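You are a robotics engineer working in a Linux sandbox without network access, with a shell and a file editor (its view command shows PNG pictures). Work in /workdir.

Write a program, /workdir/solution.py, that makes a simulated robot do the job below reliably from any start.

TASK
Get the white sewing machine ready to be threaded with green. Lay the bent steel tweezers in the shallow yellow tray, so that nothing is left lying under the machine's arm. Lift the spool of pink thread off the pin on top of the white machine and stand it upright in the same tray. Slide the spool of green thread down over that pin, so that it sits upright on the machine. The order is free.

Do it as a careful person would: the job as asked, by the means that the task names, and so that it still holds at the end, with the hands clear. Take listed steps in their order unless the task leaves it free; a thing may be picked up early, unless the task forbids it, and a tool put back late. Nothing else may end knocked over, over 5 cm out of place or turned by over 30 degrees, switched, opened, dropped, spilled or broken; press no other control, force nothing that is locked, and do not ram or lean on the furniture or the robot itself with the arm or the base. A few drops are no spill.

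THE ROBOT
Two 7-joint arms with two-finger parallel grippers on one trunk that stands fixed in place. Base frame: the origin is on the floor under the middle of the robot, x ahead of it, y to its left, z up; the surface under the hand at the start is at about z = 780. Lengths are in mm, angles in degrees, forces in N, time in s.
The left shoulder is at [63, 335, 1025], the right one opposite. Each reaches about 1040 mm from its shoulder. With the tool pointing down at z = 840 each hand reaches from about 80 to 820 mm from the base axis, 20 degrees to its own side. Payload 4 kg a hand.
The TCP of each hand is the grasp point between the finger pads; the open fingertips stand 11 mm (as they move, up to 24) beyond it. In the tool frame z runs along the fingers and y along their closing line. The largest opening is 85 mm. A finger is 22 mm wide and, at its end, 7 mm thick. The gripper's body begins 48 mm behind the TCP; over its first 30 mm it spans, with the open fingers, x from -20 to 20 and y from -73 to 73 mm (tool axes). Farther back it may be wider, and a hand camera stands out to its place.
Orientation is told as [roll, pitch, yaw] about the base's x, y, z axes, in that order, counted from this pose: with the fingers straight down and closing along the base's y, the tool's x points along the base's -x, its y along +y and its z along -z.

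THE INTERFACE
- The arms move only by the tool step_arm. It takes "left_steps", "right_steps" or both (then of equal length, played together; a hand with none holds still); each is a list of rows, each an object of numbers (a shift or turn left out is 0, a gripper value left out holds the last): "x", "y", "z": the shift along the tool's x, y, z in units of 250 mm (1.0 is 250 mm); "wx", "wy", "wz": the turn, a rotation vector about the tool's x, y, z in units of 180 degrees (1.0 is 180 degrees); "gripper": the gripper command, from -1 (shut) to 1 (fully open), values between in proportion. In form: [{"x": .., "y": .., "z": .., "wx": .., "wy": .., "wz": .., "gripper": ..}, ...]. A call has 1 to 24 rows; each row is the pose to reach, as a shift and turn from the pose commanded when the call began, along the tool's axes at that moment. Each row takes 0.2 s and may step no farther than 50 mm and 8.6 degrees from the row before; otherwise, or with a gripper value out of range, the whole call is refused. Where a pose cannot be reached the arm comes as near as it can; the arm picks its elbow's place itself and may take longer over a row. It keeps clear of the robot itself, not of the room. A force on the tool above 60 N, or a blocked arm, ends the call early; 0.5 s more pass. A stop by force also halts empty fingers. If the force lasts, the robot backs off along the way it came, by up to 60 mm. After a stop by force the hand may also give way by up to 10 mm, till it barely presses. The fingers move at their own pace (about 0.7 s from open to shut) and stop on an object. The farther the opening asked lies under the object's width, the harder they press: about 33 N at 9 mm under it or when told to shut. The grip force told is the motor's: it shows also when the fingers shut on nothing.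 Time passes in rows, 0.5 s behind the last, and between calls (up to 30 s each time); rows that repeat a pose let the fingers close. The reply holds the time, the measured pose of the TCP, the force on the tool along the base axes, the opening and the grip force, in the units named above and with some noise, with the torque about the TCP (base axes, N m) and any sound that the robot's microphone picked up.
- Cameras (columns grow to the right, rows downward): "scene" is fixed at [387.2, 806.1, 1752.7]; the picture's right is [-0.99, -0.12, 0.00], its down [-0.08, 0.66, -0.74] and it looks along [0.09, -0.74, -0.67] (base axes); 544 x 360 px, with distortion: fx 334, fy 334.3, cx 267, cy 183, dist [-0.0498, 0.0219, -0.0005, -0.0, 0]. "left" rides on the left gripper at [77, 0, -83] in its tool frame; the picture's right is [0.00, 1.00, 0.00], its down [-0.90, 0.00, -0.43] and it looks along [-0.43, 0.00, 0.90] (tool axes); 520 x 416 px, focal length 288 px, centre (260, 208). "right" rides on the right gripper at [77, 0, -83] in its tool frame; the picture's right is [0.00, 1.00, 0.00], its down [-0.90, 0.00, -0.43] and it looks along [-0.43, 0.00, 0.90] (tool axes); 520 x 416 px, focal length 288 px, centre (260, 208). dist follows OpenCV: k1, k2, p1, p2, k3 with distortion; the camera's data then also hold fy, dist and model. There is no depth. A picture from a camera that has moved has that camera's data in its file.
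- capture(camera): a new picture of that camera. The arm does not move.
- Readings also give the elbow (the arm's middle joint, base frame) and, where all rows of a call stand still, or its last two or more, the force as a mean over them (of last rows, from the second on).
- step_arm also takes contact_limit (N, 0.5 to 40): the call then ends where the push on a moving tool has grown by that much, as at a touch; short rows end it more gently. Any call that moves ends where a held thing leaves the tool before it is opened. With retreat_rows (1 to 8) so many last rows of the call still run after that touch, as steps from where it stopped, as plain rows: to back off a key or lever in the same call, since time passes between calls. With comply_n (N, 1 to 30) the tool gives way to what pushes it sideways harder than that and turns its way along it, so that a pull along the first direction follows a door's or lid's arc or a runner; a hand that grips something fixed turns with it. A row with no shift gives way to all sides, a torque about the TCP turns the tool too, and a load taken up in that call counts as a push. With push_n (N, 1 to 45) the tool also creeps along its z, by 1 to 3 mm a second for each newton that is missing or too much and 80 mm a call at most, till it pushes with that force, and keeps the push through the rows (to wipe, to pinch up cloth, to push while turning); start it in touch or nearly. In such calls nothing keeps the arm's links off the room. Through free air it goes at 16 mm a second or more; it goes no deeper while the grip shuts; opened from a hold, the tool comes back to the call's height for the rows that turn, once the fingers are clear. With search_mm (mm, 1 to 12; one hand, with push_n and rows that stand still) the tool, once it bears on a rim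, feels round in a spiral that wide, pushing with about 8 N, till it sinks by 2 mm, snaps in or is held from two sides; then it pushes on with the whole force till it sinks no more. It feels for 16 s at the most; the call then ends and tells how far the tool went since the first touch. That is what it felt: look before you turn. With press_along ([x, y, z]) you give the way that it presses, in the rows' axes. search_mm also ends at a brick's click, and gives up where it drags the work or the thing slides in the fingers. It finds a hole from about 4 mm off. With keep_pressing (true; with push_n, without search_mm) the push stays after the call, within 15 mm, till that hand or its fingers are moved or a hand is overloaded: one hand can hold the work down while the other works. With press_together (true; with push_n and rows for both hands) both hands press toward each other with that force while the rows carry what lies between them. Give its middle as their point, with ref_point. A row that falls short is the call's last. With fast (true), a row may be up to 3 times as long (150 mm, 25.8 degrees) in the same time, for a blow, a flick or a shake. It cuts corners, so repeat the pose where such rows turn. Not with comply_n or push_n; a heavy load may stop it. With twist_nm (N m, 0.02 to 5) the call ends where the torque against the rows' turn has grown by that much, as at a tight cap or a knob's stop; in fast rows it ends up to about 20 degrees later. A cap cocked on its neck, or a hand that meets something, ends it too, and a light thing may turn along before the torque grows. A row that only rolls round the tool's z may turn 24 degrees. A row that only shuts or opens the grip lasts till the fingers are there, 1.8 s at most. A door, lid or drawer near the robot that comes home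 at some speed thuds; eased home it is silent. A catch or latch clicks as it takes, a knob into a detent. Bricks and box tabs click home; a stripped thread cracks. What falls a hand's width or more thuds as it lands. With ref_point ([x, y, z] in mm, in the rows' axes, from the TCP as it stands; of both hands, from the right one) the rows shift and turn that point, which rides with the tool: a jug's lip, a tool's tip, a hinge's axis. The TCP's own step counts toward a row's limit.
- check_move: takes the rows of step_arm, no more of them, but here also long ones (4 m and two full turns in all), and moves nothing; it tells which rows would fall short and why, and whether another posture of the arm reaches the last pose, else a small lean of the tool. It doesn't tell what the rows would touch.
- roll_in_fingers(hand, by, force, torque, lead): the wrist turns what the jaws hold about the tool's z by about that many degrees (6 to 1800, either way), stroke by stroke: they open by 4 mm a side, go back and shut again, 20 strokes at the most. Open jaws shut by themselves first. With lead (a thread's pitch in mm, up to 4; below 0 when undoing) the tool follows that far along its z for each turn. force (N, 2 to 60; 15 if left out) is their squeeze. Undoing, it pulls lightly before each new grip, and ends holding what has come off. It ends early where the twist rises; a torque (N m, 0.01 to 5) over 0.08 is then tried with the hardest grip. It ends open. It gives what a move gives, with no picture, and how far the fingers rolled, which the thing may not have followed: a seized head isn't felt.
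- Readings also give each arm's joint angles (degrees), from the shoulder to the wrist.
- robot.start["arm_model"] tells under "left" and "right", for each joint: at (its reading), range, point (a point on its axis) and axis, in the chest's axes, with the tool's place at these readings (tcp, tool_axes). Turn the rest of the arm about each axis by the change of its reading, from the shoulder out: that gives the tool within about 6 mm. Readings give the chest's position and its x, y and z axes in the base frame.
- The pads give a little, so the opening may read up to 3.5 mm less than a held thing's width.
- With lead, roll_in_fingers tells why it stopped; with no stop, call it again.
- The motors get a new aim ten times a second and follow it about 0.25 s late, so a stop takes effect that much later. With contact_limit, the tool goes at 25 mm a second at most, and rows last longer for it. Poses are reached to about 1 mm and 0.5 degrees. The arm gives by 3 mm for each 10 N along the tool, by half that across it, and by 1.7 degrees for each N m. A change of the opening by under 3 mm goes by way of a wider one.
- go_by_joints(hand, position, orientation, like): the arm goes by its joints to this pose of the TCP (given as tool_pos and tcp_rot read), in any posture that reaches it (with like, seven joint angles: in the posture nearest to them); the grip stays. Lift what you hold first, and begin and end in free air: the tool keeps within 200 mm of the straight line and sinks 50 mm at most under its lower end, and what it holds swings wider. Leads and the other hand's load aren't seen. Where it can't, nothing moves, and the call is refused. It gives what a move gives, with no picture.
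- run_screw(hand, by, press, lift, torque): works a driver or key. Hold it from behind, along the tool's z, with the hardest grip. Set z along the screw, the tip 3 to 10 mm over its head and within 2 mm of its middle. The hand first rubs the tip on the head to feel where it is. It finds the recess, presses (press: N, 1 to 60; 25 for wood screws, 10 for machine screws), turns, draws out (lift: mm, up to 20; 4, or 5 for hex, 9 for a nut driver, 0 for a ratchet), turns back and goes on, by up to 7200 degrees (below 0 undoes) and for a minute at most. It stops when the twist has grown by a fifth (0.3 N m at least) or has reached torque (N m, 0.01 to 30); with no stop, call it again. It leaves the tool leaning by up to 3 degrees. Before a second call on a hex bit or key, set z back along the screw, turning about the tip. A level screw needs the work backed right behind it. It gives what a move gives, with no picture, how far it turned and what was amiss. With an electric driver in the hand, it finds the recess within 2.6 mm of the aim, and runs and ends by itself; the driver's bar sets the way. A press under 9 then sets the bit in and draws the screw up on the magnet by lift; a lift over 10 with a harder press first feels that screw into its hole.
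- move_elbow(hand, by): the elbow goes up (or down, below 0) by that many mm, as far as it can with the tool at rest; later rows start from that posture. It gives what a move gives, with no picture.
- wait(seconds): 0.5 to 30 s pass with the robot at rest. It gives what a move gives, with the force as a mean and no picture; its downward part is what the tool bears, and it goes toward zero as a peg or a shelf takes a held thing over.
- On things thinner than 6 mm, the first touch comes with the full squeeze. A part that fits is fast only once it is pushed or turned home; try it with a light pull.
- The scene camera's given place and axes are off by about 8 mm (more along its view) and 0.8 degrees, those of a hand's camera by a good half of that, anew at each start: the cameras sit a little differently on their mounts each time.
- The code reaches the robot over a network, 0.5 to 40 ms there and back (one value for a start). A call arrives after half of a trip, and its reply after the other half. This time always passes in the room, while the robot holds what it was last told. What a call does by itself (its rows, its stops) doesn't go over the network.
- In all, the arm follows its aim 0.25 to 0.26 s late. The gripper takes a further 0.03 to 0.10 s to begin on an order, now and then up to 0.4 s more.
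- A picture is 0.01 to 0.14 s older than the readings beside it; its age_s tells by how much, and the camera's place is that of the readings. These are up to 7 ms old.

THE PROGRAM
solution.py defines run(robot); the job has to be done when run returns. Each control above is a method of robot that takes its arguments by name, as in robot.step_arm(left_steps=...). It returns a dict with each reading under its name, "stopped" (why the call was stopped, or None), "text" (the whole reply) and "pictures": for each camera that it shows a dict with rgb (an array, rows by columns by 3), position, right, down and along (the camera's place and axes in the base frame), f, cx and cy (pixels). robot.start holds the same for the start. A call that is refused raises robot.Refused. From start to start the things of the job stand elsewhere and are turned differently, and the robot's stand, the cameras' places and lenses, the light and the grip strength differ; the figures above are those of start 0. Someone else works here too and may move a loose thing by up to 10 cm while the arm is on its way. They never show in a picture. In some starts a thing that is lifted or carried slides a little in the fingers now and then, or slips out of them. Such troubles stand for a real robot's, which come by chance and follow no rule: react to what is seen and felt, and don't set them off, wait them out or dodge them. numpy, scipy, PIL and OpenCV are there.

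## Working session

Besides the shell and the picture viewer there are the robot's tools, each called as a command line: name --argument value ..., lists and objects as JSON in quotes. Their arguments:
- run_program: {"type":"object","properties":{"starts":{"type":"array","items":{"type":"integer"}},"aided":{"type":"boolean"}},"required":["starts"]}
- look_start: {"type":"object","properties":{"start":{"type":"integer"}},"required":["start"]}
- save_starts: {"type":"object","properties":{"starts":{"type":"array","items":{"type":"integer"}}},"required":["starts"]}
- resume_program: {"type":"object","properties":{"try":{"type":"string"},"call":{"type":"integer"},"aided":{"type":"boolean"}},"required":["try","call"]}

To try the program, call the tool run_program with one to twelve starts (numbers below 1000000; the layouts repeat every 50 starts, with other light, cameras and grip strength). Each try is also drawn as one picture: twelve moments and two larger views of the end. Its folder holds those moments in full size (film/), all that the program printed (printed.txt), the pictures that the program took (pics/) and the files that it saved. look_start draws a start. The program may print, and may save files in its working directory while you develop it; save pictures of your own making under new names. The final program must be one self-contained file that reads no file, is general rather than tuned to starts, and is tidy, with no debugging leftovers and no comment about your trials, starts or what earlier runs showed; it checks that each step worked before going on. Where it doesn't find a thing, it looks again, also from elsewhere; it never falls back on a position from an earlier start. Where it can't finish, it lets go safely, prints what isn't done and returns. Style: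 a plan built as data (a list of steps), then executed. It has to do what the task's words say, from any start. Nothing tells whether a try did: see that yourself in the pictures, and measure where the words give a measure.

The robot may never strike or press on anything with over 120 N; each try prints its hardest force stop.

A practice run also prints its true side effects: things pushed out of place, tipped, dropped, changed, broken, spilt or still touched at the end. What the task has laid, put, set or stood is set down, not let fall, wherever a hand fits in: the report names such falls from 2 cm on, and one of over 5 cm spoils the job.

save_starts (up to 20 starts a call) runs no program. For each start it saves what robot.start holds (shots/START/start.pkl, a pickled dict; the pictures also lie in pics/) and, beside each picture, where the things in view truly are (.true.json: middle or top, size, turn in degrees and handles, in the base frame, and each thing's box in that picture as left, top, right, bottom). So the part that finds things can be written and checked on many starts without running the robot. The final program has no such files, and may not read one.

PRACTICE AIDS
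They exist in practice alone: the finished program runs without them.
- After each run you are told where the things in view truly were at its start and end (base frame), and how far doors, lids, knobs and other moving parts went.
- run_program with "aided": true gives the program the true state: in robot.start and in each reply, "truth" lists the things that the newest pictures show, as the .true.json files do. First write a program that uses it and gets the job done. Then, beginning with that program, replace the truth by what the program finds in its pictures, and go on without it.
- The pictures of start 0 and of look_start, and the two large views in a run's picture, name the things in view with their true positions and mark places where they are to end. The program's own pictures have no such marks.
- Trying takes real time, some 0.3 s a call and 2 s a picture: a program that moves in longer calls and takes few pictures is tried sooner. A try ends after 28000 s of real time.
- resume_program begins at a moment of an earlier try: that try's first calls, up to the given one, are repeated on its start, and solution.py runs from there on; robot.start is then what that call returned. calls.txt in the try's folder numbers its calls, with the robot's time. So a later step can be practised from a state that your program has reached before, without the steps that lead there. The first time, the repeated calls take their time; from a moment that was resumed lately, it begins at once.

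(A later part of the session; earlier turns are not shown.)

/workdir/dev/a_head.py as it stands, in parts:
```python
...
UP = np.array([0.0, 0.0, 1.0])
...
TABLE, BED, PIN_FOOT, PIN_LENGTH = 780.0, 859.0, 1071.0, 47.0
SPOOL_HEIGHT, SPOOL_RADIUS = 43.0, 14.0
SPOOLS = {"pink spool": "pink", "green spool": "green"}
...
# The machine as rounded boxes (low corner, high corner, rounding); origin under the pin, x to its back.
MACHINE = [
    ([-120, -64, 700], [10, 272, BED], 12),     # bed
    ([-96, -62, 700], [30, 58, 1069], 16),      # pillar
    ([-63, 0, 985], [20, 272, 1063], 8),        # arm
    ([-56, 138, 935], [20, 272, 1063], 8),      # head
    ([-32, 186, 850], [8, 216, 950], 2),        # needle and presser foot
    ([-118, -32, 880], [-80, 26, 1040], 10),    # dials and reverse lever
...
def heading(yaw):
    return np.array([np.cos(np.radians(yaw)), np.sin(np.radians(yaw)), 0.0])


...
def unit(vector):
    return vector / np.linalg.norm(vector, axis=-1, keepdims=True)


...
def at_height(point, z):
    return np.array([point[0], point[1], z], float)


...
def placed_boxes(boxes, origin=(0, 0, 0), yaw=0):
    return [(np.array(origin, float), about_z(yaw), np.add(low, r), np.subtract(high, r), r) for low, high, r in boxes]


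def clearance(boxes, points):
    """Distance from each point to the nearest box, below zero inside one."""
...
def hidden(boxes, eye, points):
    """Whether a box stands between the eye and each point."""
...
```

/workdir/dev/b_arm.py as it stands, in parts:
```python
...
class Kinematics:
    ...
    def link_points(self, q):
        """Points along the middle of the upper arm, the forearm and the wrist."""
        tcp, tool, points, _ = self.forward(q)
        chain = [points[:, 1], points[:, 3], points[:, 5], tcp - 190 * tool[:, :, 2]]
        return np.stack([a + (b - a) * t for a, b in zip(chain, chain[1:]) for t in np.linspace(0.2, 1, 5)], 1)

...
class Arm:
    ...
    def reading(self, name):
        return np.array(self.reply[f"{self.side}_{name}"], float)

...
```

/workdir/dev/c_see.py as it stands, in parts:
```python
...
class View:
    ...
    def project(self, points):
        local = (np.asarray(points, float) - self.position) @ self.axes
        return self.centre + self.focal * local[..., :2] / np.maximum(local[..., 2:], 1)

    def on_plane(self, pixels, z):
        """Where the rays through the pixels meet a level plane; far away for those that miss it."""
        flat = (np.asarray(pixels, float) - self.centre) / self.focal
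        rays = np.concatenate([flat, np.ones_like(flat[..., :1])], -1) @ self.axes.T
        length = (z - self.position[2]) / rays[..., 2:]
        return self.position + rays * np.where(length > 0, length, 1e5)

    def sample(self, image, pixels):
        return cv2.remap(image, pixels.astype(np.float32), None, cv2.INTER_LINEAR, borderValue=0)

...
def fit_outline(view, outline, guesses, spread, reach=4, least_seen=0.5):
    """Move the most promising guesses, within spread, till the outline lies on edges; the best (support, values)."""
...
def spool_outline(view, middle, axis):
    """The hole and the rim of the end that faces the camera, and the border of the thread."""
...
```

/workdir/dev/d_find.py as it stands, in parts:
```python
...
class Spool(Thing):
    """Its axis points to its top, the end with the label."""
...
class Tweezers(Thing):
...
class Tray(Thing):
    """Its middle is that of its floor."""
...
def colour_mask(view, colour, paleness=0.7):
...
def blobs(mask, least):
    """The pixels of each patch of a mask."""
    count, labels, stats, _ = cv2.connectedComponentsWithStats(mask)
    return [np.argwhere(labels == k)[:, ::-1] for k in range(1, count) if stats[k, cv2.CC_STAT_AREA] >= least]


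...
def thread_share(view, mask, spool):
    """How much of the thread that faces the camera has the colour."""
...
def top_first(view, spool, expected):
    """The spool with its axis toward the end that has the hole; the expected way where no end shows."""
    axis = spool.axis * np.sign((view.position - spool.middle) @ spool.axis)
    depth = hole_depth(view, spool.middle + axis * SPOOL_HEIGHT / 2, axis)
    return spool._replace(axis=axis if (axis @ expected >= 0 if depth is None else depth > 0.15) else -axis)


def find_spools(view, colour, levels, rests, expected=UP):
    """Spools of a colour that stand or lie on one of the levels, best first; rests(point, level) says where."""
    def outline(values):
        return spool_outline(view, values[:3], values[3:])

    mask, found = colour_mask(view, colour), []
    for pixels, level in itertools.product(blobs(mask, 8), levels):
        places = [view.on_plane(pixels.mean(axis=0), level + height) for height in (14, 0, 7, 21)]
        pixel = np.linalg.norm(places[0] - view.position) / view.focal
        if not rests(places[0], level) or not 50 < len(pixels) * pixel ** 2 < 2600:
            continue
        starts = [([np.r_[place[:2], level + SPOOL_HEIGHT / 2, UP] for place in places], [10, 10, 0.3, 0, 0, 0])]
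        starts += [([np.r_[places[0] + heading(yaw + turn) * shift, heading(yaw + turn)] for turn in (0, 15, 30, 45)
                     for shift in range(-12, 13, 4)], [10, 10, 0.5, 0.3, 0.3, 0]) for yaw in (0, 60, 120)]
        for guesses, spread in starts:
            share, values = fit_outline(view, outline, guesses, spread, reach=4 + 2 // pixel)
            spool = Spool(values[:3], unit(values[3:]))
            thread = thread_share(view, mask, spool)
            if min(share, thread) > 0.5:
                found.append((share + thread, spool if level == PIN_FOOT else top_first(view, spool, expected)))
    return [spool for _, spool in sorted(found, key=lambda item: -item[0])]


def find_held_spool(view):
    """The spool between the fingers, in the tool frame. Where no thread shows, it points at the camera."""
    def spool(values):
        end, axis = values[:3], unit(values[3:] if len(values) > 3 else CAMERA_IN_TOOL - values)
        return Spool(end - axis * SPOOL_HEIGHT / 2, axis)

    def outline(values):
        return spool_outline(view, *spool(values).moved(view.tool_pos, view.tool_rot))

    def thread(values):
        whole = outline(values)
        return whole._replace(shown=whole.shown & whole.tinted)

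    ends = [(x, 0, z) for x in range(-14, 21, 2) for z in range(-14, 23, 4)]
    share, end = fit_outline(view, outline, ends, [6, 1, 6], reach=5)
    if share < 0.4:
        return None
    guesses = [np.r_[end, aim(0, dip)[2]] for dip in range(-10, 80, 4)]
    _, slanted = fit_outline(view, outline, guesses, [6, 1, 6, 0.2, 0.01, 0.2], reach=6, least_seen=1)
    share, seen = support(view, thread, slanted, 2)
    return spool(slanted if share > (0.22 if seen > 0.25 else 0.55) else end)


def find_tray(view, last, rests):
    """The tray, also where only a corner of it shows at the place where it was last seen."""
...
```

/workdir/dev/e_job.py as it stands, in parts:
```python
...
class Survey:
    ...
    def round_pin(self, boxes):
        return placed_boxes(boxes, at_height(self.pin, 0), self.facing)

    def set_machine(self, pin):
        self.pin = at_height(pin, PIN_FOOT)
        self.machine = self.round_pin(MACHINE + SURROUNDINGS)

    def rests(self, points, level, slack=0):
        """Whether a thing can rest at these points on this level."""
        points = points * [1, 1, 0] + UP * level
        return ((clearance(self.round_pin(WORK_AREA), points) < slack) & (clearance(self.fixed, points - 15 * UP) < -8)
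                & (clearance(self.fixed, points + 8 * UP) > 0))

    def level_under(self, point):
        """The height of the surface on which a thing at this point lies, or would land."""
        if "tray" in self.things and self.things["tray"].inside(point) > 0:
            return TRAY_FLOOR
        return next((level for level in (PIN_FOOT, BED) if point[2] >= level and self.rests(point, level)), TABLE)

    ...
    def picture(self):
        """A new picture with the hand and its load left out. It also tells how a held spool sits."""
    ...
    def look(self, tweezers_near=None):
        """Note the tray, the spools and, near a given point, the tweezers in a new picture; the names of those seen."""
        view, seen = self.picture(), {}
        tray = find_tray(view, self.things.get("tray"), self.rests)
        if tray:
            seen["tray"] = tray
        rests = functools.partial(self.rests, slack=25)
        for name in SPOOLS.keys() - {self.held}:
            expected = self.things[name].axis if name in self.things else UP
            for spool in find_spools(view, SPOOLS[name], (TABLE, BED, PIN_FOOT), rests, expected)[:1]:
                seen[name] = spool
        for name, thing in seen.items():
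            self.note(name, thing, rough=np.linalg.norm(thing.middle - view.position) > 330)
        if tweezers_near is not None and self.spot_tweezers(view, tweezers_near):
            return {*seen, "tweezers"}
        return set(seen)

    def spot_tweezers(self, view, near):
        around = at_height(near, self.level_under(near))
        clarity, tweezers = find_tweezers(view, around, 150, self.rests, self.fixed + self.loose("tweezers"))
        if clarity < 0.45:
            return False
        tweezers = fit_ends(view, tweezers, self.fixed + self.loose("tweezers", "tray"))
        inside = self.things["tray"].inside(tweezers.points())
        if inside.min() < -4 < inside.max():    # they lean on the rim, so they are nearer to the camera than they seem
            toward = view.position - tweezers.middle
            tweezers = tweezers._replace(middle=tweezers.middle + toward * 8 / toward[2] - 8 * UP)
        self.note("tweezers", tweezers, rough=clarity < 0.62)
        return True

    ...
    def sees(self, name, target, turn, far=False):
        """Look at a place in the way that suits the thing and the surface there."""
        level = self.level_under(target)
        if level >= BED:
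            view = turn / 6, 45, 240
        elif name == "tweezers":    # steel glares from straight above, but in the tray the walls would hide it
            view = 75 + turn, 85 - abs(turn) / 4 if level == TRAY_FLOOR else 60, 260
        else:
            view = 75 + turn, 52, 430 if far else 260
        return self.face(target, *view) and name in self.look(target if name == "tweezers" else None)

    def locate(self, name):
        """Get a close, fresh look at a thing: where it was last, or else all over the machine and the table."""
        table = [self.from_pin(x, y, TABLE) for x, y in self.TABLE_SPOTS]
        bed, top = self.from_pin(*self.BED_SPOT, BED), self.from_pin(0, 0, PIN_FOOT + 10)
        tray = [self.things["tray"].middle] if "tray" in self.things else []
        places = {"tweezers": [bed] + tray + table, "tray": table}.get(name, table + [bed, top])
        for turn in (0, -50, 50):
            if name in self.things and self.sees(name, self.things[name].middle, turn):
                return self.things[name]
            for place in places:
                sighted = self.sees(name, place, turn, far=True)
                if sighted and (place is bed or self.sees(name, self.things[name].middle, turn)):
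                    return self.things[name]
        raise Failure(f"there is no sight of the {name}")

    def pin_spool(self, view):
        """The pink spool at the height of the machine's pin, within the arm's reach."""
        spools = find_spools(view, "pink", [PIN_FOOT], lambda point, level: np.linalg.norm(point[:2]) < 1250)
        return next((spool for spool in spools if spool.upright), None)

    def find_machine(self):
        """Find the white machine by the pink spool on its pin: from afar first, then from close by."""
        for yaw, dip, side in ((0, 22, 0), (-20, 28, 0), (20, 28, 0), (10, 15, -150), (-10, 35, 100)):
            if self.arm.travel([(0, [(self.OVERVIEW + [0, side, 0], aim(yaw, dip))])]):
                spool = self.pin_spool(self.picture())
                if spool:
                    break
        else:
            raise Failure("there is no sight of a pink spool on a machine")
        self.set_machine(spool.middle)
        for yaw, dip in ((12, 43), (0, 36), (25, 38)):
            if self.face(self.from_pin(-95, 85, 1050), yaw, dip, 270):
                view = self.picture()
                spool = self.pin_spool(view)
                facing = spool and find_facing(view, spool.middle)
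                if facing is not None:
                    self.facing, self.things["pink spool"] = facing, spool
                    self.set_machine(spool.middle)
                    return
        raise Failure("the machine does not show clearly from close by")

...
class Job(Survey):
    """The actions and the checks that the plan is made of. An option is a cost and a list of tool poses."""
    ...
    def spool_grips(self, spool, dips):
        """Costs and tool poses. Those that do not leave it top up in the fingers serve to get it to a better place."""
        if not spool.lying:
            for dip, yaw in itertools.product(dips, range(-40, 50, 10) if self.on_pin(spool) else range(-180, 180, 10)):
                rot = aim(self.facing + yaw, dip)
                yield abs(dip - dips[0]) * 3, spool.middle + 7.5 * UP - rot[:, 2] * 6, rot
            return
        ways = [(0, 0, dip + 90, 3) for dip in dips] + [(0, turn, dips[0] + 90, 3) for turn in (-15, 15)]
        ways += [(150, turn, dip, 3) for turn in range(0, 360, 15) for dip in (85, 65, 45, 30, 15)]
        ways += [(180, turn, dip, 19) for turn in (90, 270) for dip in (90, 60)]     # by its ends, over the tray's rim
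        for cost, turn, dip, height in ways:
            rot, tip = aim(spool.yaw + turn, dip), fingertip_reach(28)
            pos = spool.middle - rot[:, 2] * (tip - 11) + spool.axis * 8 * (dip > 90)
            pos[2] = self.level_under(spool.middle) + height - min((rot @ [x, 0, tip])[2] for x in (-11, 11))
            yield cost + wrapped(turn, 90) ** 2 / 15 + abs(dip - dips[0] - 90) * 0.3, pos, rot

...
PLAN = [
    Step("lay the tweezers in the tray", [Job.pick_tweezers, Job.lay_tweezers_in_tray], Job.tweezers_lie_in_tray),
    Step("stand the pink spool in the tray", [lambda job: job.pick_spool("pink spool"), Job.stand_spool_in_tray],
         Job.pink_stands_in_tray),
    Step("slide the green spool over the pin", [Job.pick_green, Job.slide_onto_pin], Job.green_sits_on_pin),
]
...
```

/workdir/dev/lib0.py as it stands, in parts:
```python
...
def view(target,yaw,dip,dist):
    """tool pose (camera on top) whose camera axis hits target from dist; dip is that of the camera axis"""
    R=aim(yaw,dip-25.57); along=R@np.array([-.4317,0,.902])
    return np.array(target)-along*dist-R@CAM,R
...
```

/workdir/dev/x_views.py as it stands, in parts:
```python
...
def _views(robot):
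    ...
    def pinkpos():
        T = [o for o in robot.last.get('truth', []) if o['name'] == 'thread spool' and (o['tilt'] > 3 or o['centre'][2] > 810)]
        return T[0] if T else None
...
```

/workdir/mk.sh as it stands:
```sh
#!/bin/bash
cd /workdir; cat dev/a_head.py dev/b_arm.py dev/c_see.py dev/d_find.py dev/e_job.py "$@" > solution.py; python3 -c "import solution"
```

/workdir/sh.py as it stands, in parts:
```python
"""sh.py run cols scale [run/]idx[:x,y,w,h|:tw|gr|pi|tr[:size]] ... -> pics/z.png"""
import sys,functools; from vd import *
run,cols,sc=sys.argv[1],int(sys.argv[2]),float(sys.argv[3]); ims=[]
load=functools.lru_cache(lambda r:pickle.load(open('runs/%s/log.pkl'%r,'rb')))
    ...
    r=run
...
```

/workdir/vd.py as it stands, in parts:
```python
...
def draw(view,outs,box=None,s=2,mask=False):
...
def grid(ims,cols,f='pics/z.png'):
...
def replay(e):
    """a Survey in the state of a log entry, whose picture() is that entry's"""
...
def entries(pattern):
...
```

```bash
cd /workdir; for r in 061 062 063 064; do grep -c pic runs/${r}_start35/trace.txt; grep travel runs/${r}_start35/trace.txt | cut -c1-80; done; python3 sh.py 061_start35 4 0.9 0 2 3 4 062_start35/0 062_start35/1 062_start35/2 062_start35/3 063_start35/0 063_start35/4 064_start35/0 064_start35/1; cat vd.py
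```

```text
6
 188.9 travel -> cost 0 [ 722. -205. 1145.] yaw 0 dip 26 cpu 0.3
 194.8 travel -> cost 4 [682. -89. 923.] yaw 14 dip 26 cpu 0.4
 200.8 travel -> cost 0 [ 646. -121. 1099.] yaw -29 dip 16 cpu 0.3
 208.4 travel -> cost 0 [ 646. -243. 1099.] yaw 29 dip 16 cpu 0.3
 213.7 travel -> cost 4 [ 661. -206. 1098.] yaw 14 dip 26 cpu 0.3
 219.1 travel -> cost 4 [ 631. -149. 1077.] yaw -14 dip 6 cpu 0.3
6
 188.8 travel -> cost 0 [ 722. -205. 1145.] yaw 0 dip 26 cpu 0.3
 194.7 travel -> cost 4 [682. -89. 923.] yaw 14 dip 26 cpu 0.4
 198.3 travel -> cost 14 [667. -68. 930.] yaw 14 dip 16 cpu 0.3
 202.8 travel -> cost 0 [679. -97. 930.] yaw 29 dip 16 cpu 0.3
 206.5 travel -> cost 4 [694. -60. 929.] yaw 14 dip 26 cpu 0.2
 210.6 travel -> cost 0 [659. -36. 908.] yaw 0 dip 6 cpu 0.2
6
 189.2 travel -> cost 0 [ 722. -205. 1145.] yaw 0 dip 26 cpu 0.3
 196.0 travel -> cost 4 [682. -89. 923.] yaw 14 dip 26 cpu 0.5
 200.9 travel -> cost 9 [ 692. -231. 1110.] yaw 0 dip 16 cpu 0.4
 203.6 travel -> cost 9 [ 692. -231. 1110.] yaw 0 dip 16 cpu 0.3
 207.4 travel -> cost 0 [ 721. -231. 1109.] yaw 0 dip 26 cpu 0.3
 213.1 travel -> cost 0 [ 689. -231. 1088.] yaw 0 dip 6 cpu 0.5
3
 188.8 travel -> cost 0 [ 722. -205. 1145.] yaw 0 dip 26 cpu 0.3
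 194.8 travel -> cost 4 [682. -89. 923.] yaw 14 dip 26 cpu 0.4
 195.8 travel -> None cpu 0.0
 195.8 travel -> None cpu 0.0
 195.8 travel -> None cpu 0.0
 199.1 travel -> cost 8 [753. -43. 893.] yaw 0 dip -1 cpu 0.0
"""dev helpers for vision"""
import pickle,glob,numpy as np,cv2
from PIL import Image
from lg import loadlog
exec(''.join(open('dev/'+f).read() for f in('a_head.py','b_arm.py','c_see.py','d_find.py','e_job.py')))
cv2.setNumThreads(1)
np.set_printoptions(precision=2,suppress=True,linewidth=170)
RUNS=['019_start%d'%n for n in(3,0,4,8,9,13)]
def draw(view,outs,box=None,s=2,mask=False):
    im=view.rgb.astype(np.uint8)
    if mask: im=(im*(.55+.45*view.clear[...,None])+(1-view.clear[...,None])*[0,0,90]).astype(np.uint8)
    x,y,w,h=box or (0,0,520,416)
    im=cv2.copyMakeBorder(im,300,300,300,300,0)[y+300:y+h+300,x+300:x+w+300]
    im=cv2.resize(im,None,fx=s,fy=s,interpolation=cv2.INTER_CUBIC)
    for o in outs:
        for p in (o[0] if isinstance(o,tuple) else o): cv2.circle(im,(int((p[0]-x+.5)*s),int((p[1]-y+.5)*s)),1,(0,255,255),-1)
    return im
def grid(ims,cols,f='pics/z.png'):
    h=max(i.shape[0] for i in ims); w=max(i.shape[1] for i in ims)
    ims=[cv2.copyMakeBorder(i,0,h-i.shape[0],0,w-i.shape[1],0) for i in ims]
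    while len(ims)%cols: ims.append(ims[0]*0)
    Image.fromarray(np.vstack([np.hstack(ims[r:r+cols]) for r in range(0,len(ims),cols)])).save(f)
KIND={'tray':Tray,'tweezers':Tweezers,'pink spool':Spool,'green spool':Spool}
def replay(e):
    """a Survey in the state of a log entry, whose picture() is that entry's"""
    s=Survey.__new__(Survey); s.fixtures=placed_boxes(FIXTURES); s.facing=e['facing']; s.held=e['held']; s.hold=None
    if e['pin'] is not None: s.set_machine(e['pin'])
    s.things={k:KIND[k](*t) for k,t in e['things'].items()}
    v=View(e['pic'],e['gap'],e['mount'],e.get('gains',1)); v.hide_hand(); s.picture=lambda:v
    return s,v
def old_entries():
    for c in pickle.load(open('twcases.pkl','rb')):
        if c['tag'] in('pretw','twout'): yield dict(run=c['run'],tag=c['tag'],pic=c['pic'],gap=c['gap'],mount=c['mount'],pin=c['pin'],facing=0,held=None,things={},near=c['around'],truth=[c['tw']] if c['tw'] else [])
def entries(pattern):
    for f in sorted(glob.glob('runs/%s/log.pkl'%pattern)):
        L=pickle.load(open(f,'rb'))
        G=[find_gains(View(e['pic'],e['gap'],e['mount'])) for e in L[:3] if e['gap']>50 and e['mount'].any()]
        for e in L: e['run']=f.split('/')[1]; e.setdefault('gains',np.median(G or [np.ones(3)],axis=0)); yield e
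```

View /workdir/pics/z.png

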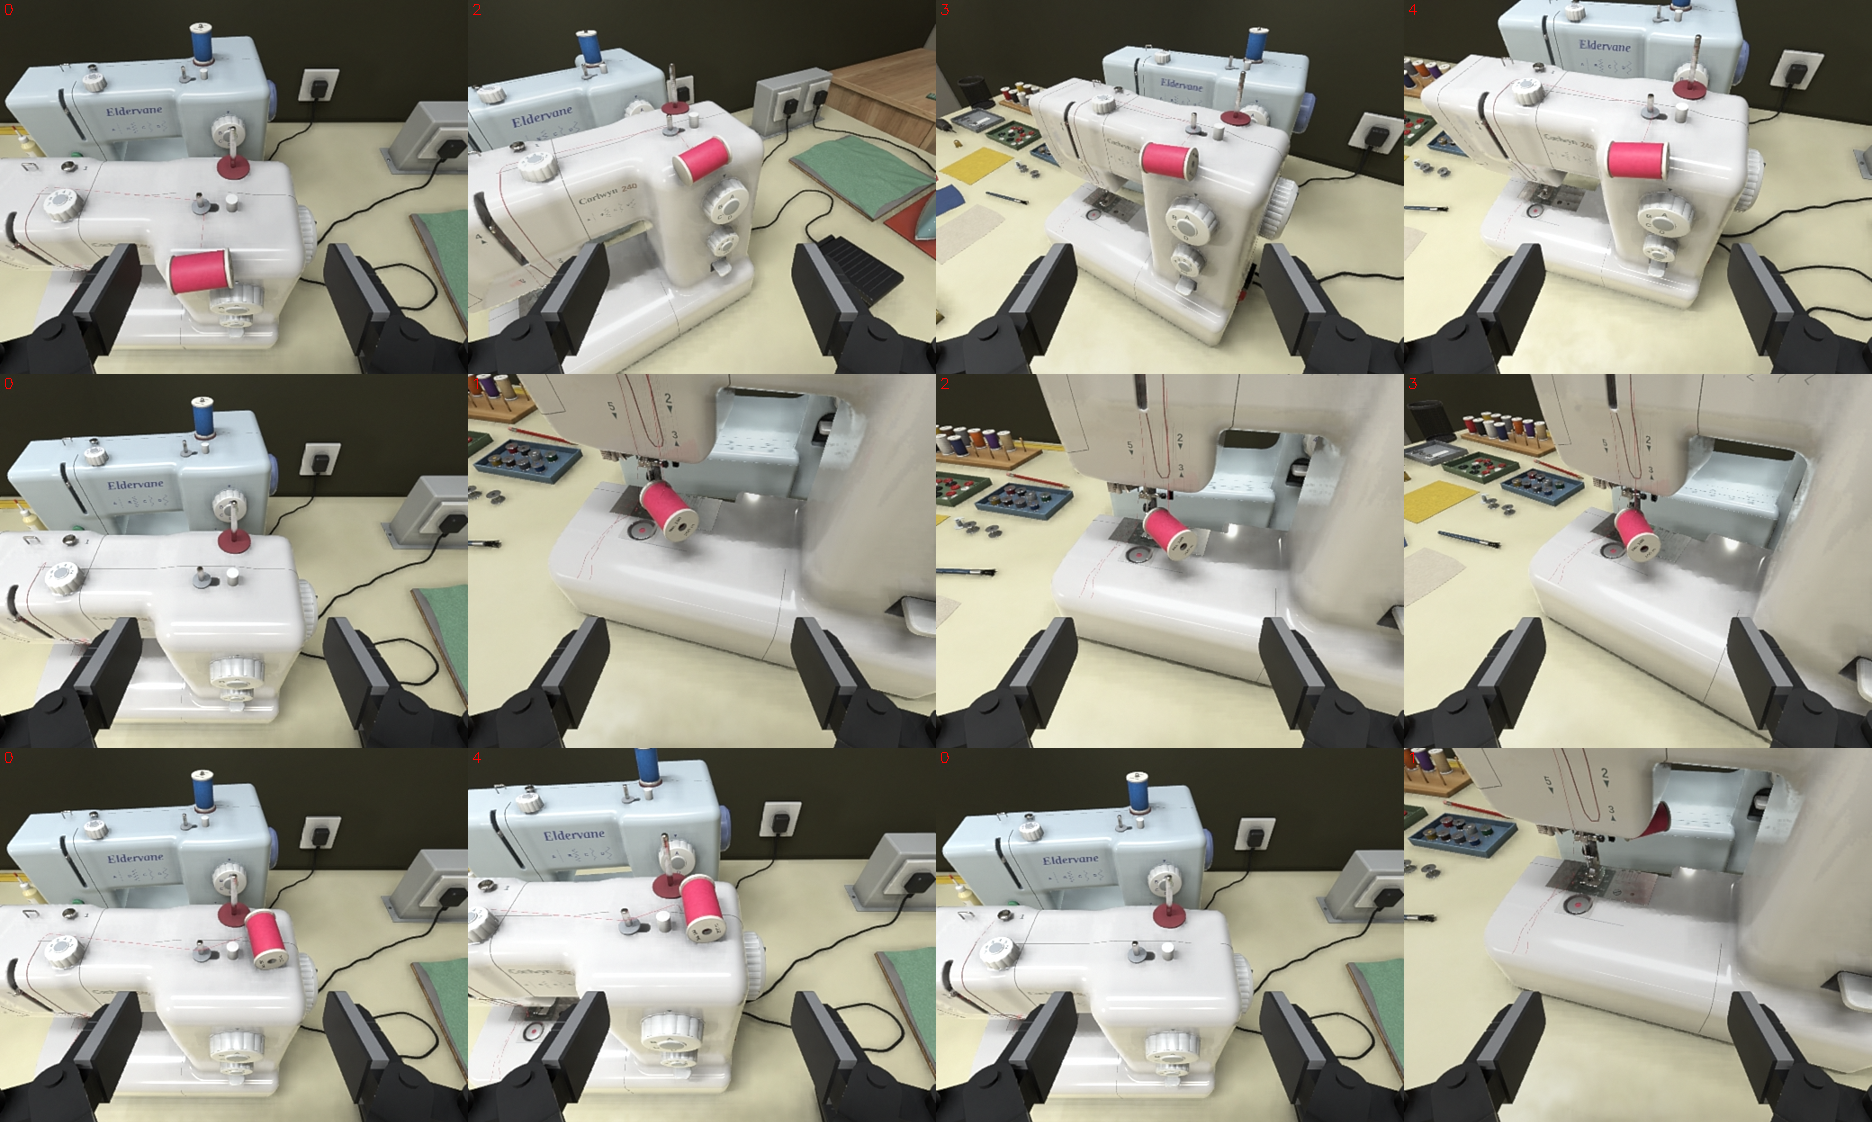

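```bash
cd /workdir
python3 - <<'E'
import re
p='dev/d_find.py'; s=open(p).read()
old=s[s.index('def find_spools('):s.index('def find_held_spool')]
new='''def fit_spools(view, mask, starts, reach):
    """For groups of guesses with their spread, the spools whose outline and colour both fit, and how well."""
    def outline(values):
        return spool_outline(view, values[:3], values[3:])

    for guesses, spread in starts:
        share, values = fit_outline(view, outline, guesses, spread, reach)
        spool = Spool(values[:3], unit(values[3:]))
        thread = thread_share(view, mask, spool)
        if min(share, thread) > 0.5:
            yield share + thread, spool


def lying_guesses(place, spread):
    return [([np.r_[place + heading(yaw + turn) * shift, heading(yaw + turn)] for turn in (0, 15, 30, 45)
              for shift in range(-12, 13, 4)], spread) for yaw in (0, 60, 120)]


def find_spools(view, colour, levels, rests):
    """Spools of a colour that stand or lie on one of the levels, and how well they fit; rests(point, level) says where."""
    mask = colour_mask(view, colour)
    for pixels, level in itertools.product(blobs(mask, 8), levels):
        places = [view.on_plane(pixels.mean(axis=0), level + height) for height in (14, 0, 7, 21)]
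        pixel = np.linalg.norm(places[0] - view.position) / view.focal
        if rests(places[0], level) and 50 < len(pixels) * pixel ** 2 < 2600:
            standing = [np.r_[place[:2], level + SPOOL_HEIGHT / 2, UP] for place in places], [10, 10, 0.3, 0, 0, 0]
            starts = [standing, *lying_guesses(places[0], [10, 10, 0.5, 0.3, 0.3, 0])]
            yield from fit_spools(view, mask, starts, reach=4 + 2 // pixel)


def find_hanging_spools(view, colour, hangs):
    """The same for spools at any height where hangs(point); their size in the picture tells how far away they are."""
    mask = colour_mask(view, colour)
    for pixels, area in itertools.product(blobs(mask, 150), (500, 650, 800, 950)):
        place = view.position + unit(view.rays(pixels.mean(axis=0))) * view.focal * np.sqrt(area / len(pixels))
        if hangs(place):
            fits = fit_spools(view, mask, lying_guesses(place, [20, 20, 20, 0.3, 0.3, 0.1]), reach=6)
            yield from ((fit, spool) for fit, spool in fits if hangs(spool.middle))


'''
s=s.replace(old,new); open(p,'w').write(s)
p='dev/c_see.py'; s=open(p).read()
old=s[s.index('    def on_plane'):s.index('    def sample')]
new='''    def rays(self, pixels):
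        flat = (np.asarray(pixels, float) - self.centre) / self.focal
        return np.concatenate([flat, np.ones_like(flat[..., :1])], -1) @ self.axes.T

    def on_plane(self, pixels, z):
        """Where the rays through the pixels meet a level plane; far away for those that miss it."""
        rays = self.rays(pixels)
        length = (z - self.position[2]) / rays[..., 2:]
        return self.position + rays * np.where(length > 0, length, 1e5)

'''
s=s.replace(old,new); open(p,'w').write(s)
E
cat > tv26.py <<'E'
"""free-depth spool fit against truth"""
from vd import *
import sys,time
for pat in sys.argv[1:]:
  for e in entries(pat):
    if e['pin'] is None or not e['mount'].any() or e['held']: continue
    s,v=replay(e); T=[o for o in e['truth'] if o['name']=='thread spool']
    body=s.machine[:len(MACHINE)]
    t=time.time(); H=sorted(find_hanging_spools(v,'pink',lambda p:-15<clearance(body,p)<60),key=lambda x:-x[0]); t=time.time()-t
    F=sorted(find_spools(v,'pink',(TABLE,BED,PIN_FOOT),functools.partial(s.rests,slack=25)),key=lambda x:-x[0])
    def d(x):
        o=min(T,key=lambda o:np.linalg.norm(x[1].middle-o['centre'])) if T else None
        return '%.2f %s y%d t%d'%(x[0],np.round(x[1].middle-(o['centre'] if o else 0)),x[1].yaw%180,np.degrees(np.arccos(x[1].axis[2])))
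    print(e['run'],e['tag'],'%.1fs'%t,'H',' | '.join(map(d,H[:3])),'  F',' | '.join(map(d,F[:1])))
E
python3 tv26.py '06[0-4]_start35'
```

```text
060_start35 0 1.1s H 1.51 [  28. -164.  106.] y86 t88 | 1.51 [  25. -164.  108.] y86 t87 | 1.51 [  32. -165.  102.] y88 t90   F 
060_start35 1 0.0s H    F 
061_start35 0 1.7s H 1.82 [ 2.  1. -8.] y96 t93 | 1.82 [ 2.  1. -8.] y96 t93 | 1.81 [ 2.  1. -8.] y96 t93   F 
061_start35 1 0.0s H    F 
061_start35 2 1.1s H 1.65 [ 17. -14. -14.] y82 t108 | 1.64 [-1.  0.  0.] y98 t94 | 1.64 [-2.  1.  0.] y98 t94   F 
061_start35 3 1.3s H 1.79 [-2. -2.  1.] y91 t99 | 1.64 [ 18.  16. -17.] y113 t83 | 1.63 [ 18.  15. -17.] y109 t85   F 
061_start35 4 1.6s H 1.80 [ 4.  2. -6.] y97 t94 | 1.79 [ 4.  2. -5.] y97 t94 | 1.72 [ 5.  3. -7.] y101 t90   F 
061_start35 5 0.8s H 1.74 [11. -6. -5.] y83 t103 | 1.73 [10. -5. -5.] y88 t101 | 1.73 [10. -6. -5.] y83 t103   F 
062_start35 0 1.1s H    F 
062_start35 1 1.2s H 1.88 [-2. -1.  1.] y46 t92 | 1.88 [-2. -0.  0.] y46 t92 | 1.88 [-1. -0.  0.] y46 t92   F 
062_start35 2 1.2s H 1.85 [-3. -1.  1.] y45 t92 | 1.85 [-3. -1.  2.] y45 t92 | 1.85 [-3. -1.  2.] y45 t92   F 
062_start35 3 1.2s H 1.89 [-1.  0. -0.] y46 t91 | 1.89 [-1.  0.  0.] y46 t91 | 1.89 [-1. -0.  0.] y46 t91   F 
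062_start35 4 1.1s H 1.85 [-2. -0.  1.] y45 t92 | 1.85 [-1. -0.  0.] y46 t92 | 1.85 [-2. -0.  1.] y45 t92   F 
062_start35 5 1.1s H 1.87 [-3. -0.  1.] y44 t91 | 1.87 [-3. -0.  1.] y44 t91 | 1.86 [-3. -0.  1.] y44 t91   F 
063_start35 0 2.0s H 1.83 [-1. -1. -0.] y8 t90 | 1.83 [-1. -1.  1.] y8 t91 | 1.82 [-0. -1. -1.] y8 t90   F 1.73 [-3. -1.  4.] y8 t90
063_start35 1 0.0s H    F 
063_start35 2 1.4s H 1.89 [ 4. -1. -3.] y9 t89 | 1.89 [ 3. -1. -2.] y9 t89 | 1.89 [ 4. -1. -3.] y9 t88   F 1.77 [-5. -1.  3.] y8 t90
063_start35 3 1.4s H 1.89 [ 3. -1. -2.] y9 t89 | 1.89 [ 5. -1. -3.] y9 t88 | 1.88 [ 4. -1. -2.] y9 t89   F 1.77 [-5. -1.  3.] y8 t90
063_start35 4 1.8s H 1.84 [-0. -1. -1.] y9 t90 | 1.84 [ 0. -1. -1.] y9 t90 | 1.84 [-1. -1. -0.] y9 t90   F 1.72 [-4. -1.  3.] y9 t90
063_start35 5 1.0s H 1.45 [100.  -1. -32.] y91 t89 | 1.42 [ 91.  -0. -27.] y96 t92 | 1.39 [ 90.  -0. -26.] y96 t93   F 
064_start35 0 0.9s H 1.51 [-154.  -43.  -81.] y91 t92 | 1.50 [-154.  -43.  -81.] y86 t88   F 
064_start35 1 0.3s H    F 
064_start35 2 0.0s H    F 
```

```bash
cd /workdir; cat > tv27.py <<'E'
from vd import *
import sys
ims=[]
for a in sys.argv[1:]:
    run,i=a.split('/'); e=list(entries(run))[int(i)]; s,v=replay(e); body=s.machine[:len(MACHINE)]
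    H=sorted(find_hanging_spools(v,'pink',lambda p:-15<clearance(body,p)<60),key=lambda x:-x[0])
    sp=H[0][1]; p=v.project(sp.middle).astype(int); print(a,H[0][0],sp.middle-at_height(s.pin,0),thread_share(v,colour_mask(v,'pink'),sp))
    ims.append(draw(v,[spool_outline(v,*sp)],(p[0]-60,p[1]-60,120,120),3))
    m=copy.copy(v); m.rgb=v.rgb*(0.3+0.7*colour_mask(v,'pink')[...,None]); ims.append(draw(m,[],(p[0]-60,p[1]-60,120,120),3))
grid(ims,4)
E
python3 tv27.py 060_start35/0 064_start35/0 063_start35/5 061_start35/2 061_start35/0 061_start35/5
```

```text
060_start35/0 1.514273215406942 [  53.73   -0.31 1008.68] 1.0
064_start35/0 1.5100119577223068 [  51.78   -0.9  1012.49] 0.9976084232330322
063_start35/5 1.4524515423188475 [  63.02  -26.52 1049.49] 0.919523298740387
061_start35/2 1.6484138918095272 [ -82.5     8.5  1055.91] 1.0
061_start35/0 1.8184925763140347 [ -98.3    24.02 1061.98] 1.0
061_start35/5 1.7420900242071984 [ -89.43   16.82 1064.51] 1.0
```

View /workdir/pics/z.png

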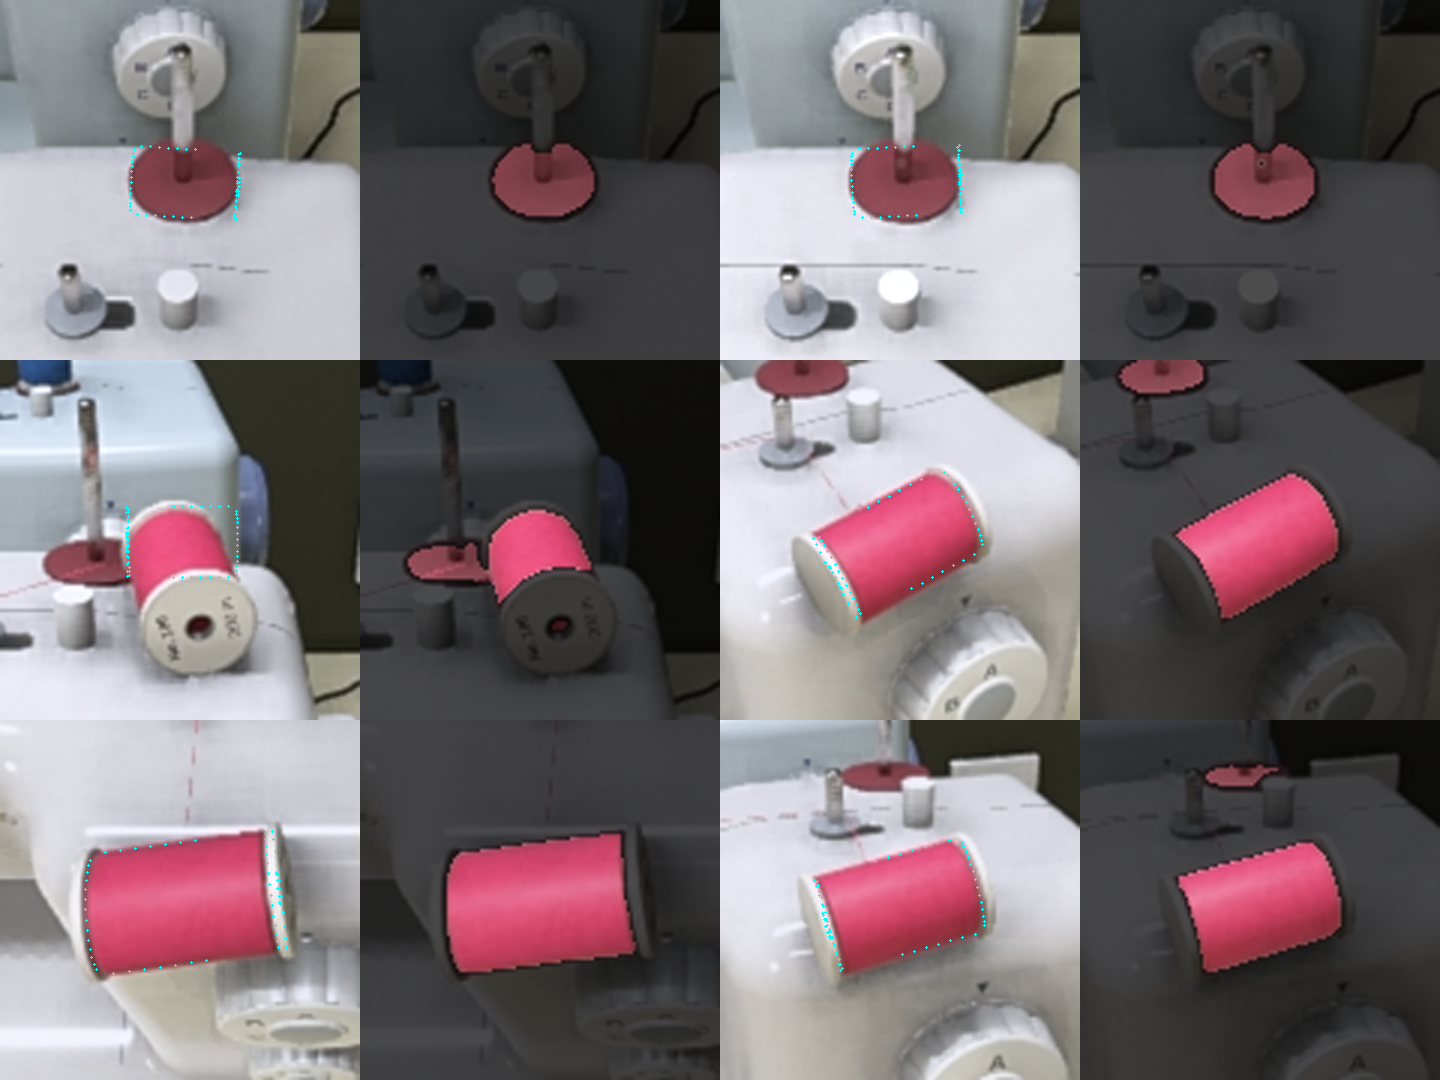

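```bash
cd /workdir; python3 - <<'E'
p='dev/d_find.py'; s=open(p).read()
old=s[s.index('def find_spools('):s.index('def find_held_spool')]
new='''def find_spools(view, colour, levels, rests):
    """Fits of spools of a colour that stand or lie on one of the levels; rests(point, level) says where they can."""
    mask = colour_mask(view, colour)
    for pixels, level in itertools.product(blobs(mask, 8), levels):
        places = [view.on_plane(pixels.mean(axis=0), level + height) for height in (14, 0, 7, 21)]
        pixel = np.linalg.norm(places[0] - view.position) / view.focal
        if rests(places[0], level) and 50 < len(pixels) * pixel ** 2 < 2600:
            standing = [np.r_[place[:2], level + SPOOL_HEIGHT / 2, UP] for place in places], [10, 10, 0.3, 0, 0, 0]
            starts = [standing, *lying_guesses(places[0], [10, 10, 0.5, 0.3, 0.3, 0])]
            yield from fit_spools(view, mask, starts, reach=4 + 2 // pixel)


def find_hanging_spools(view, colour, body):
    """Fits of spools that hang by their thread beside the machine's body; their size tells how far away they are."""
    mask = colour_mask(view, colour)
    for pixels, area in itertools.product(blobs(mask, 150), (400, 550, 750, 950)):
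        sight = unit(view.rays(pixels.mean(axis=0)))
        place = view.position + sight * view.focal * np.sqrt(area / len(pixels))
        starts = lying_guesses(place, [20, 20, 20, 0.3, 0.3, 0.1]) if clearance(body, place) < 70 else []
        for score, spool in fit_spools(view, mask, starts, reach=6):
            nearer = spool.middle - sight * np.arange(30)[:, None]
            possible = nearer[(clearance(body, nearer) > 10) & ~hidden(body, view.position, nearer)]
            if len(possible) and clearance(body, possible[0]) < 50 and possible[0, 2] > BED:
                yield score - 0.15, spool._replace(middle=possible[0])      # a freer fit has to be a better one


def best_of(fits):
    return max(fits, key=lambda fit: fit[0], default=(0, None))[1]


'''
s=s.replace(old,new)
s=s.replace('"""For groups of guesses with their spread, the spools whose outline and colour both fit, and how well."""','"""From groups of guesses with their spread, the fits (score, spool) in which outline and colour both agree."""')
open(p,'w').write(s)

p='dev/e_job.py'; s=open(p).read()
def rep(a,b):
    global s
    assert s.count(a)==1,a
    s=s.replace(a,b)
rep('''        view, seen = self.picture(), {}
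        tray = find_tray(view, self.things.get("tray"), self.rests)
        if tray:
            seen["tray"] = tray
        rests = functools.partial(self.rests, slack=25)
        for name in SPOOLS.keys() - {self.held}:
            expected = self.things[name].axis if name in self.things else UP
            for spool in find_spools(view, SPOOLS[name], (TABLE, BED, PIN_FOOT), rests, expected)[:1]:
                seen[name] = spool
        for name, thing in seen.items():
''','''        view = self.picture()
        found = {name: self.spot_spool(view, name) for name in SPOOLS if name != self.held}
        found["tray"] = find_tray(view, self.things.get("tray"), self.rests)
        seen = {name: thing for name, thing in found.items() if thing}
        for name, thing in seen.items():
''')
rep('''    def spot_tweezers(self, view, near):
''','''    def spot_spool(self, view, name):
        fits = list(find_spools(view, SPOOLS[name], (TABLE, BED, PIN_FOOT), functools.partial(self.rests, slack=25)))
        if name in self.fallen:
            fits += find_hanging_spools(view, SPOOLS[name], self.round_pin(MACHINE_BODY))
        spool = best_of(fits)
        if not spool or (spool.upright and spool.middle[2] > PIN_FOOT):     # the pin would fill its hole
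            return spool
        return top_first(view, spool, self.things[name].axis if name in self.things else UP)

    def spot_tweezers(self, view, near):
''')
rep('''        spools = find_spools(view, "pink", [PIN_FOOT], lambda point, level: np.linalg.norm(point[:2]) < 1250)
        return next((spool for spool in spools if spool.upright), None)
''','''        fits = find_spools(view, "pink", [PIN_FOOT], lambda point, level: np.linalg.norm(point[:2]) < 1250)
        return best_of((score, spool) for score, spool in fits if spool.upright)
''')
rep('''        if level >= BED:
            view = turn / 6, 45, 240''','''        if target[2] >= BED:
            view = turn / 6, 45, 240''')
rep('(place is bed or self.sees','(place[2] >= BED or self.sees')
rep('''        ways += [(180, turn, dip, 19) for turn in (90, 270) for dip in (90, 60)]     # by its ends, over the tray's rim
''','''        ways += [(180, turn, dip, 19) for turn in (90, 270) for dip in (90, 60)]     # by its ends, over the tray's rim
        ways += [(180, turn, 30, 9) for turn in range(0, 360, 15)]
        underside = max(self.level_under(spool.middle), spool.middle[2] - SPOOL_RADIUS)
''')
rep('pos[2] = self.level_under(spool.middle) + height','pos[2] = underside + height')
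open(p,'w').write(s)

p='dev/a_head.py'; s=open(p).read()
rep('''MACHINE = [
''','''MACHINE_BODY = [
''')
rep('''    ([-63, 0, 985], [20, 272, 1063], 8),        # arm
    ([-56, 138, 935], [20, 272, 1063], 8),      # head
''','''    ([-63, 0, 985], [20, 272, 1066], 8),        # arm
    ([-56, 138, 935], [20, 272, 1066], 8),      # head
]
MACHINE = MACHINE_BODY + [
''')
open(p,'w').write(s)
E
awk 'length>120{print FILENAME": "FNR}' dev/[a-e]_*.py
sed -i "s/find_hanging_spools(v,'pink',lambda p:-15<clearance(body,p)<60)/find_hanging_spools(v,'pink',s.machine[:4])/" tv26.py tv27.py; python3 tv26.py '06[0-4]_start35'
cat > dev/x_res.py <<'E'

_init = Job.__init__
def init(j, robot):
    _init(j, robot)
    j.set_machine(np.array([852, -205, 1071.]))
    j.things = {"tray": Tray(np.array([520, 180, 782.]), heading(90)), "tweezers": Tweezers(np.array([522, 181, 786.]), heading(57)),
                "green spool": Spool(np.array([405, -141, 801.5]), UP), "pink spool": Spool(np.array([812, -205, 1075.]), UP)}
    j.fallen = {"pink spool"}
    links = j.left.kinematics.link_points(j.left.reading("joint angles"))[0, 2::3]
    j.fixtures += placed_boxes([(point - 70, point + 70, 70) for point in [*links, j.LEFT_PARKING]])
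Job.__init__ = init
PLAN[:] = PLAN[1:2]
E
./mk.sh dev/x_log.py dev/x_res.py; for r in 061 062 063; do sed -n 59,67p runs/${r}_start35/calls.txt | tr '\n' ';'; echo; done
```

```text
060_start35 0 1.0s H    F 
060_start35 1 0.0s H    F 
061_start35 0 1.7s H 1.66 [-1.  0. -1.] y96 t93 | 1.66 [-1.  0. -1.] y96 t93 | 1.40 [-2.  2.  1.] y98 t88   F 
061_start35 1 0.0s H    F 
061_start35 2 1.2s H 1.50 [ 0. -4.  0.] y82 t108 | 1.49 [-1.  0.  0.] y98 t94 | 1.49 [-4.  2.  2.] y99 t93   F 
061_start35 3 1.2s H 1.49 [-1.  4. -1.] y113 t83 | 1.48 [-1.  4. -1.] y109 t85 | 1.48 [-1.  4. -1.] y113 t83   F 
061_start35 4 1.5s H 1.65 [-1.  0. -1.] y97 t94 | 1.56 [-1.  1. -0.] y101 t90 | 1.55 [-4.  1.  3.] y98 t94   F 
061_start35 5 0.8s H 1.59 [-1. -3.  0.] y83 t103 | 1.58 [-1. -2. -0.] y88 t101 | 1.58 [-0. -3.  0.] y83 t103   F 
062_start35 0 0.9s H    F 
062_start35 1 1.0s H 1.73 [-2. -1.  1.] y46 t92 | 1.73 [-1. -0.  0.] y46 t92 | 1.73 [-2. -1.  0.] y46 t92   F 
062_start35 2 0.9s H 1.70 [-3. -1.  1.] y45 t92 | 1.69 [-4. -1.  2.] y45 t92 | 1.69 [-4. -1.  2.] y45 t92   F 
062_start35 3 0.9s H 1.74 [-1.  0.  0.] y46 t91 | 1.74 [-1.  0. -0.] y46 t91 | 1.74 [-1. -0.  0.] y46 t91   F 
062_start35 4 1.0s H 1.70 [-2. -0.  1.] y45 t92 | 1.70 [-2. -0.  1.] y45 t92 | 1.63 [ 0.  0. -1.] y47 t91   F 
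062_start35 5 1.0s H 1.72 [-3. -0.  1.] y44 t91 | 1.71 [-3. -0.  1.] y44 t91 | 1.70 [-3. -0.  1.] y44 t91   F 
063_start35 0 2.0s H 1.68 [-1. -1.  0.] y8 t91 | 1.67 [-0. -1. -1.] y8 t90   F 1.73 [-3. -1.  4.] y8 t90
063_start35 1 0.0s H    F 
063_start35 2 1.6s H 1.75 [ 2. -1. -2.] y9 t88 | 1.74 [ 3. -1. -2.] y9 t89 | 1.74 [ 2. -1. -2.] y9 t89   F 1.77 [-5. -1.  3.] y8 t90
063_start35 3 1.6s H 1.74 [ 2. -1. -2.] y9 t89 | 1.74 [ 3. -1. -2.] y9 t89 | 1.74 [ 2. -1. -2.] y9 t89   F 1.77 [-5. -1.  3.] y8 t90
063_start35 4 1.8s H 1.69 [-0. -1. -1.] y9 t90 | 1.69 [-0. -1. -1.] y9 t90 | 1.69 [ 0. -1. -1.] y9 t90   F 1.72 [-4. -1.  3.] y9 t90
063_start35 5 1.0s H    F 
064_start35 0 1.1s H    F 
064_start35 1 0.6s H    F 
064_start35 2 0.3s H    F 
59 178.7 s capture;60 180.6 s step_arm;61 183.8 s step_arm;62 184.9 s wait;63 186.4 s step_arm;64 188.9 s go_by_joints;65 190.0 s wait;66 190.0 s capture;67 193.0 s go_by_joints;
59 177.7 s capture;60 180.6 s step_arm;61 183.7 s step_arm;62 184.7 s wait;63 186.2 s step_arm;64 188.8 s go_by_joints;65 189.8 s wait;66 189.8 s capture;67 192.8 s go_by_joints;
59 177.7 s capture;60 180.6 s step_arm;61 184.0 s step_arm;62 185.1 s wait;63 186.6 s step_arm;64 189.2 s go_by_joints;65 190.2 s wait;66 190.2 s capture;67 192.8 s go_by_joints;
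```

resume_program --try "062_start35" --call 62 --aided true

```text
start 35: the program ran to its end; ended at 468 s after 118 calls; force stops 0; side effects: none; picture: runs/065_start35/film.png
truly, at the start (base frame, mm): bent tweezers middle [818.0, -76.0, 865.0], turned 62.0 degrees; empty parts tray top [520.0, 180.0, 782.0], turned -90.0 degrees; thread spool middle [852.0, -205.0, 1093.0], turned 96.0 degrees; thread spool middle [405.0, -141.0, 801.0], turned 102.0 degrees; front machine spool pin top [852.0, -205.0, 1071.0], turned -90.0 degrees
truly, at the end (base frame, mm): bent tweezers middle [524.0, 182.0, 787.0], turned 57.0 degrees; empty parts tray top [520.0, 180.0, 782.0], turned -90.0 degrees; thread spool middle [507.0, 215.0, 804.0], turned 166.0 degrees; thread spool middle [405.0, -141.0, 801.0], turned 102.0 degrees; front machine spool pin top [852.0, -205.0, 1071.0], turned -90.0 degrees
truly, parts that move: front machine bobbin winder slides from 0 (shut) to 10 (open) mm: 0 at the start, 0 to 0 on the way, 0 at the end; front machine tension dial turns from 0 (shut) to 200 (open) degrees: 80 at the start, 80 to 80 on the way, 80 at the end; front machine stitch dial turns from 0 (shut) to 180 (open) degrees: 0 at the start, 0 to 0 on the way, 0 at the end; rear machine bobbin winder slides from 0 (shut) to 10 (open) mm: 0 at the start, 0 to 0 on the way, 0 at the end; rear machine stitch dial turns from 0 (shut) to 180 (open) degrees: 0 at the start, 0 to 0 on the way, 0 at the end; front machine stitch length dial turns from 0 (shut) to 120 (open) degrees: 40 at the start, 40 to 40 on the way, 40 at the end; rear machine tension dial turns from 0 (shut) to 200 (open) degrees: 80 at the start, 80 to 80 on the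 way, 80 at the end; rear machine stitch length dial turns from 0 (shut) to 120 (open) degrees: 40 at the start, 40 to 40 on the way, 40 at the end
Trying to stand the pink spool in the tray: the pink spool has to be laid down and taken anew.
Trying to stand the pink spool in the tray: the fingers lost the pink spool.
Trying to stand the pink spool in the tray: the pink spool has to be laid down and taken anew.
Trying to stand the pink spool in the tray: the fingers lost the pink spool.
The job is done.
```

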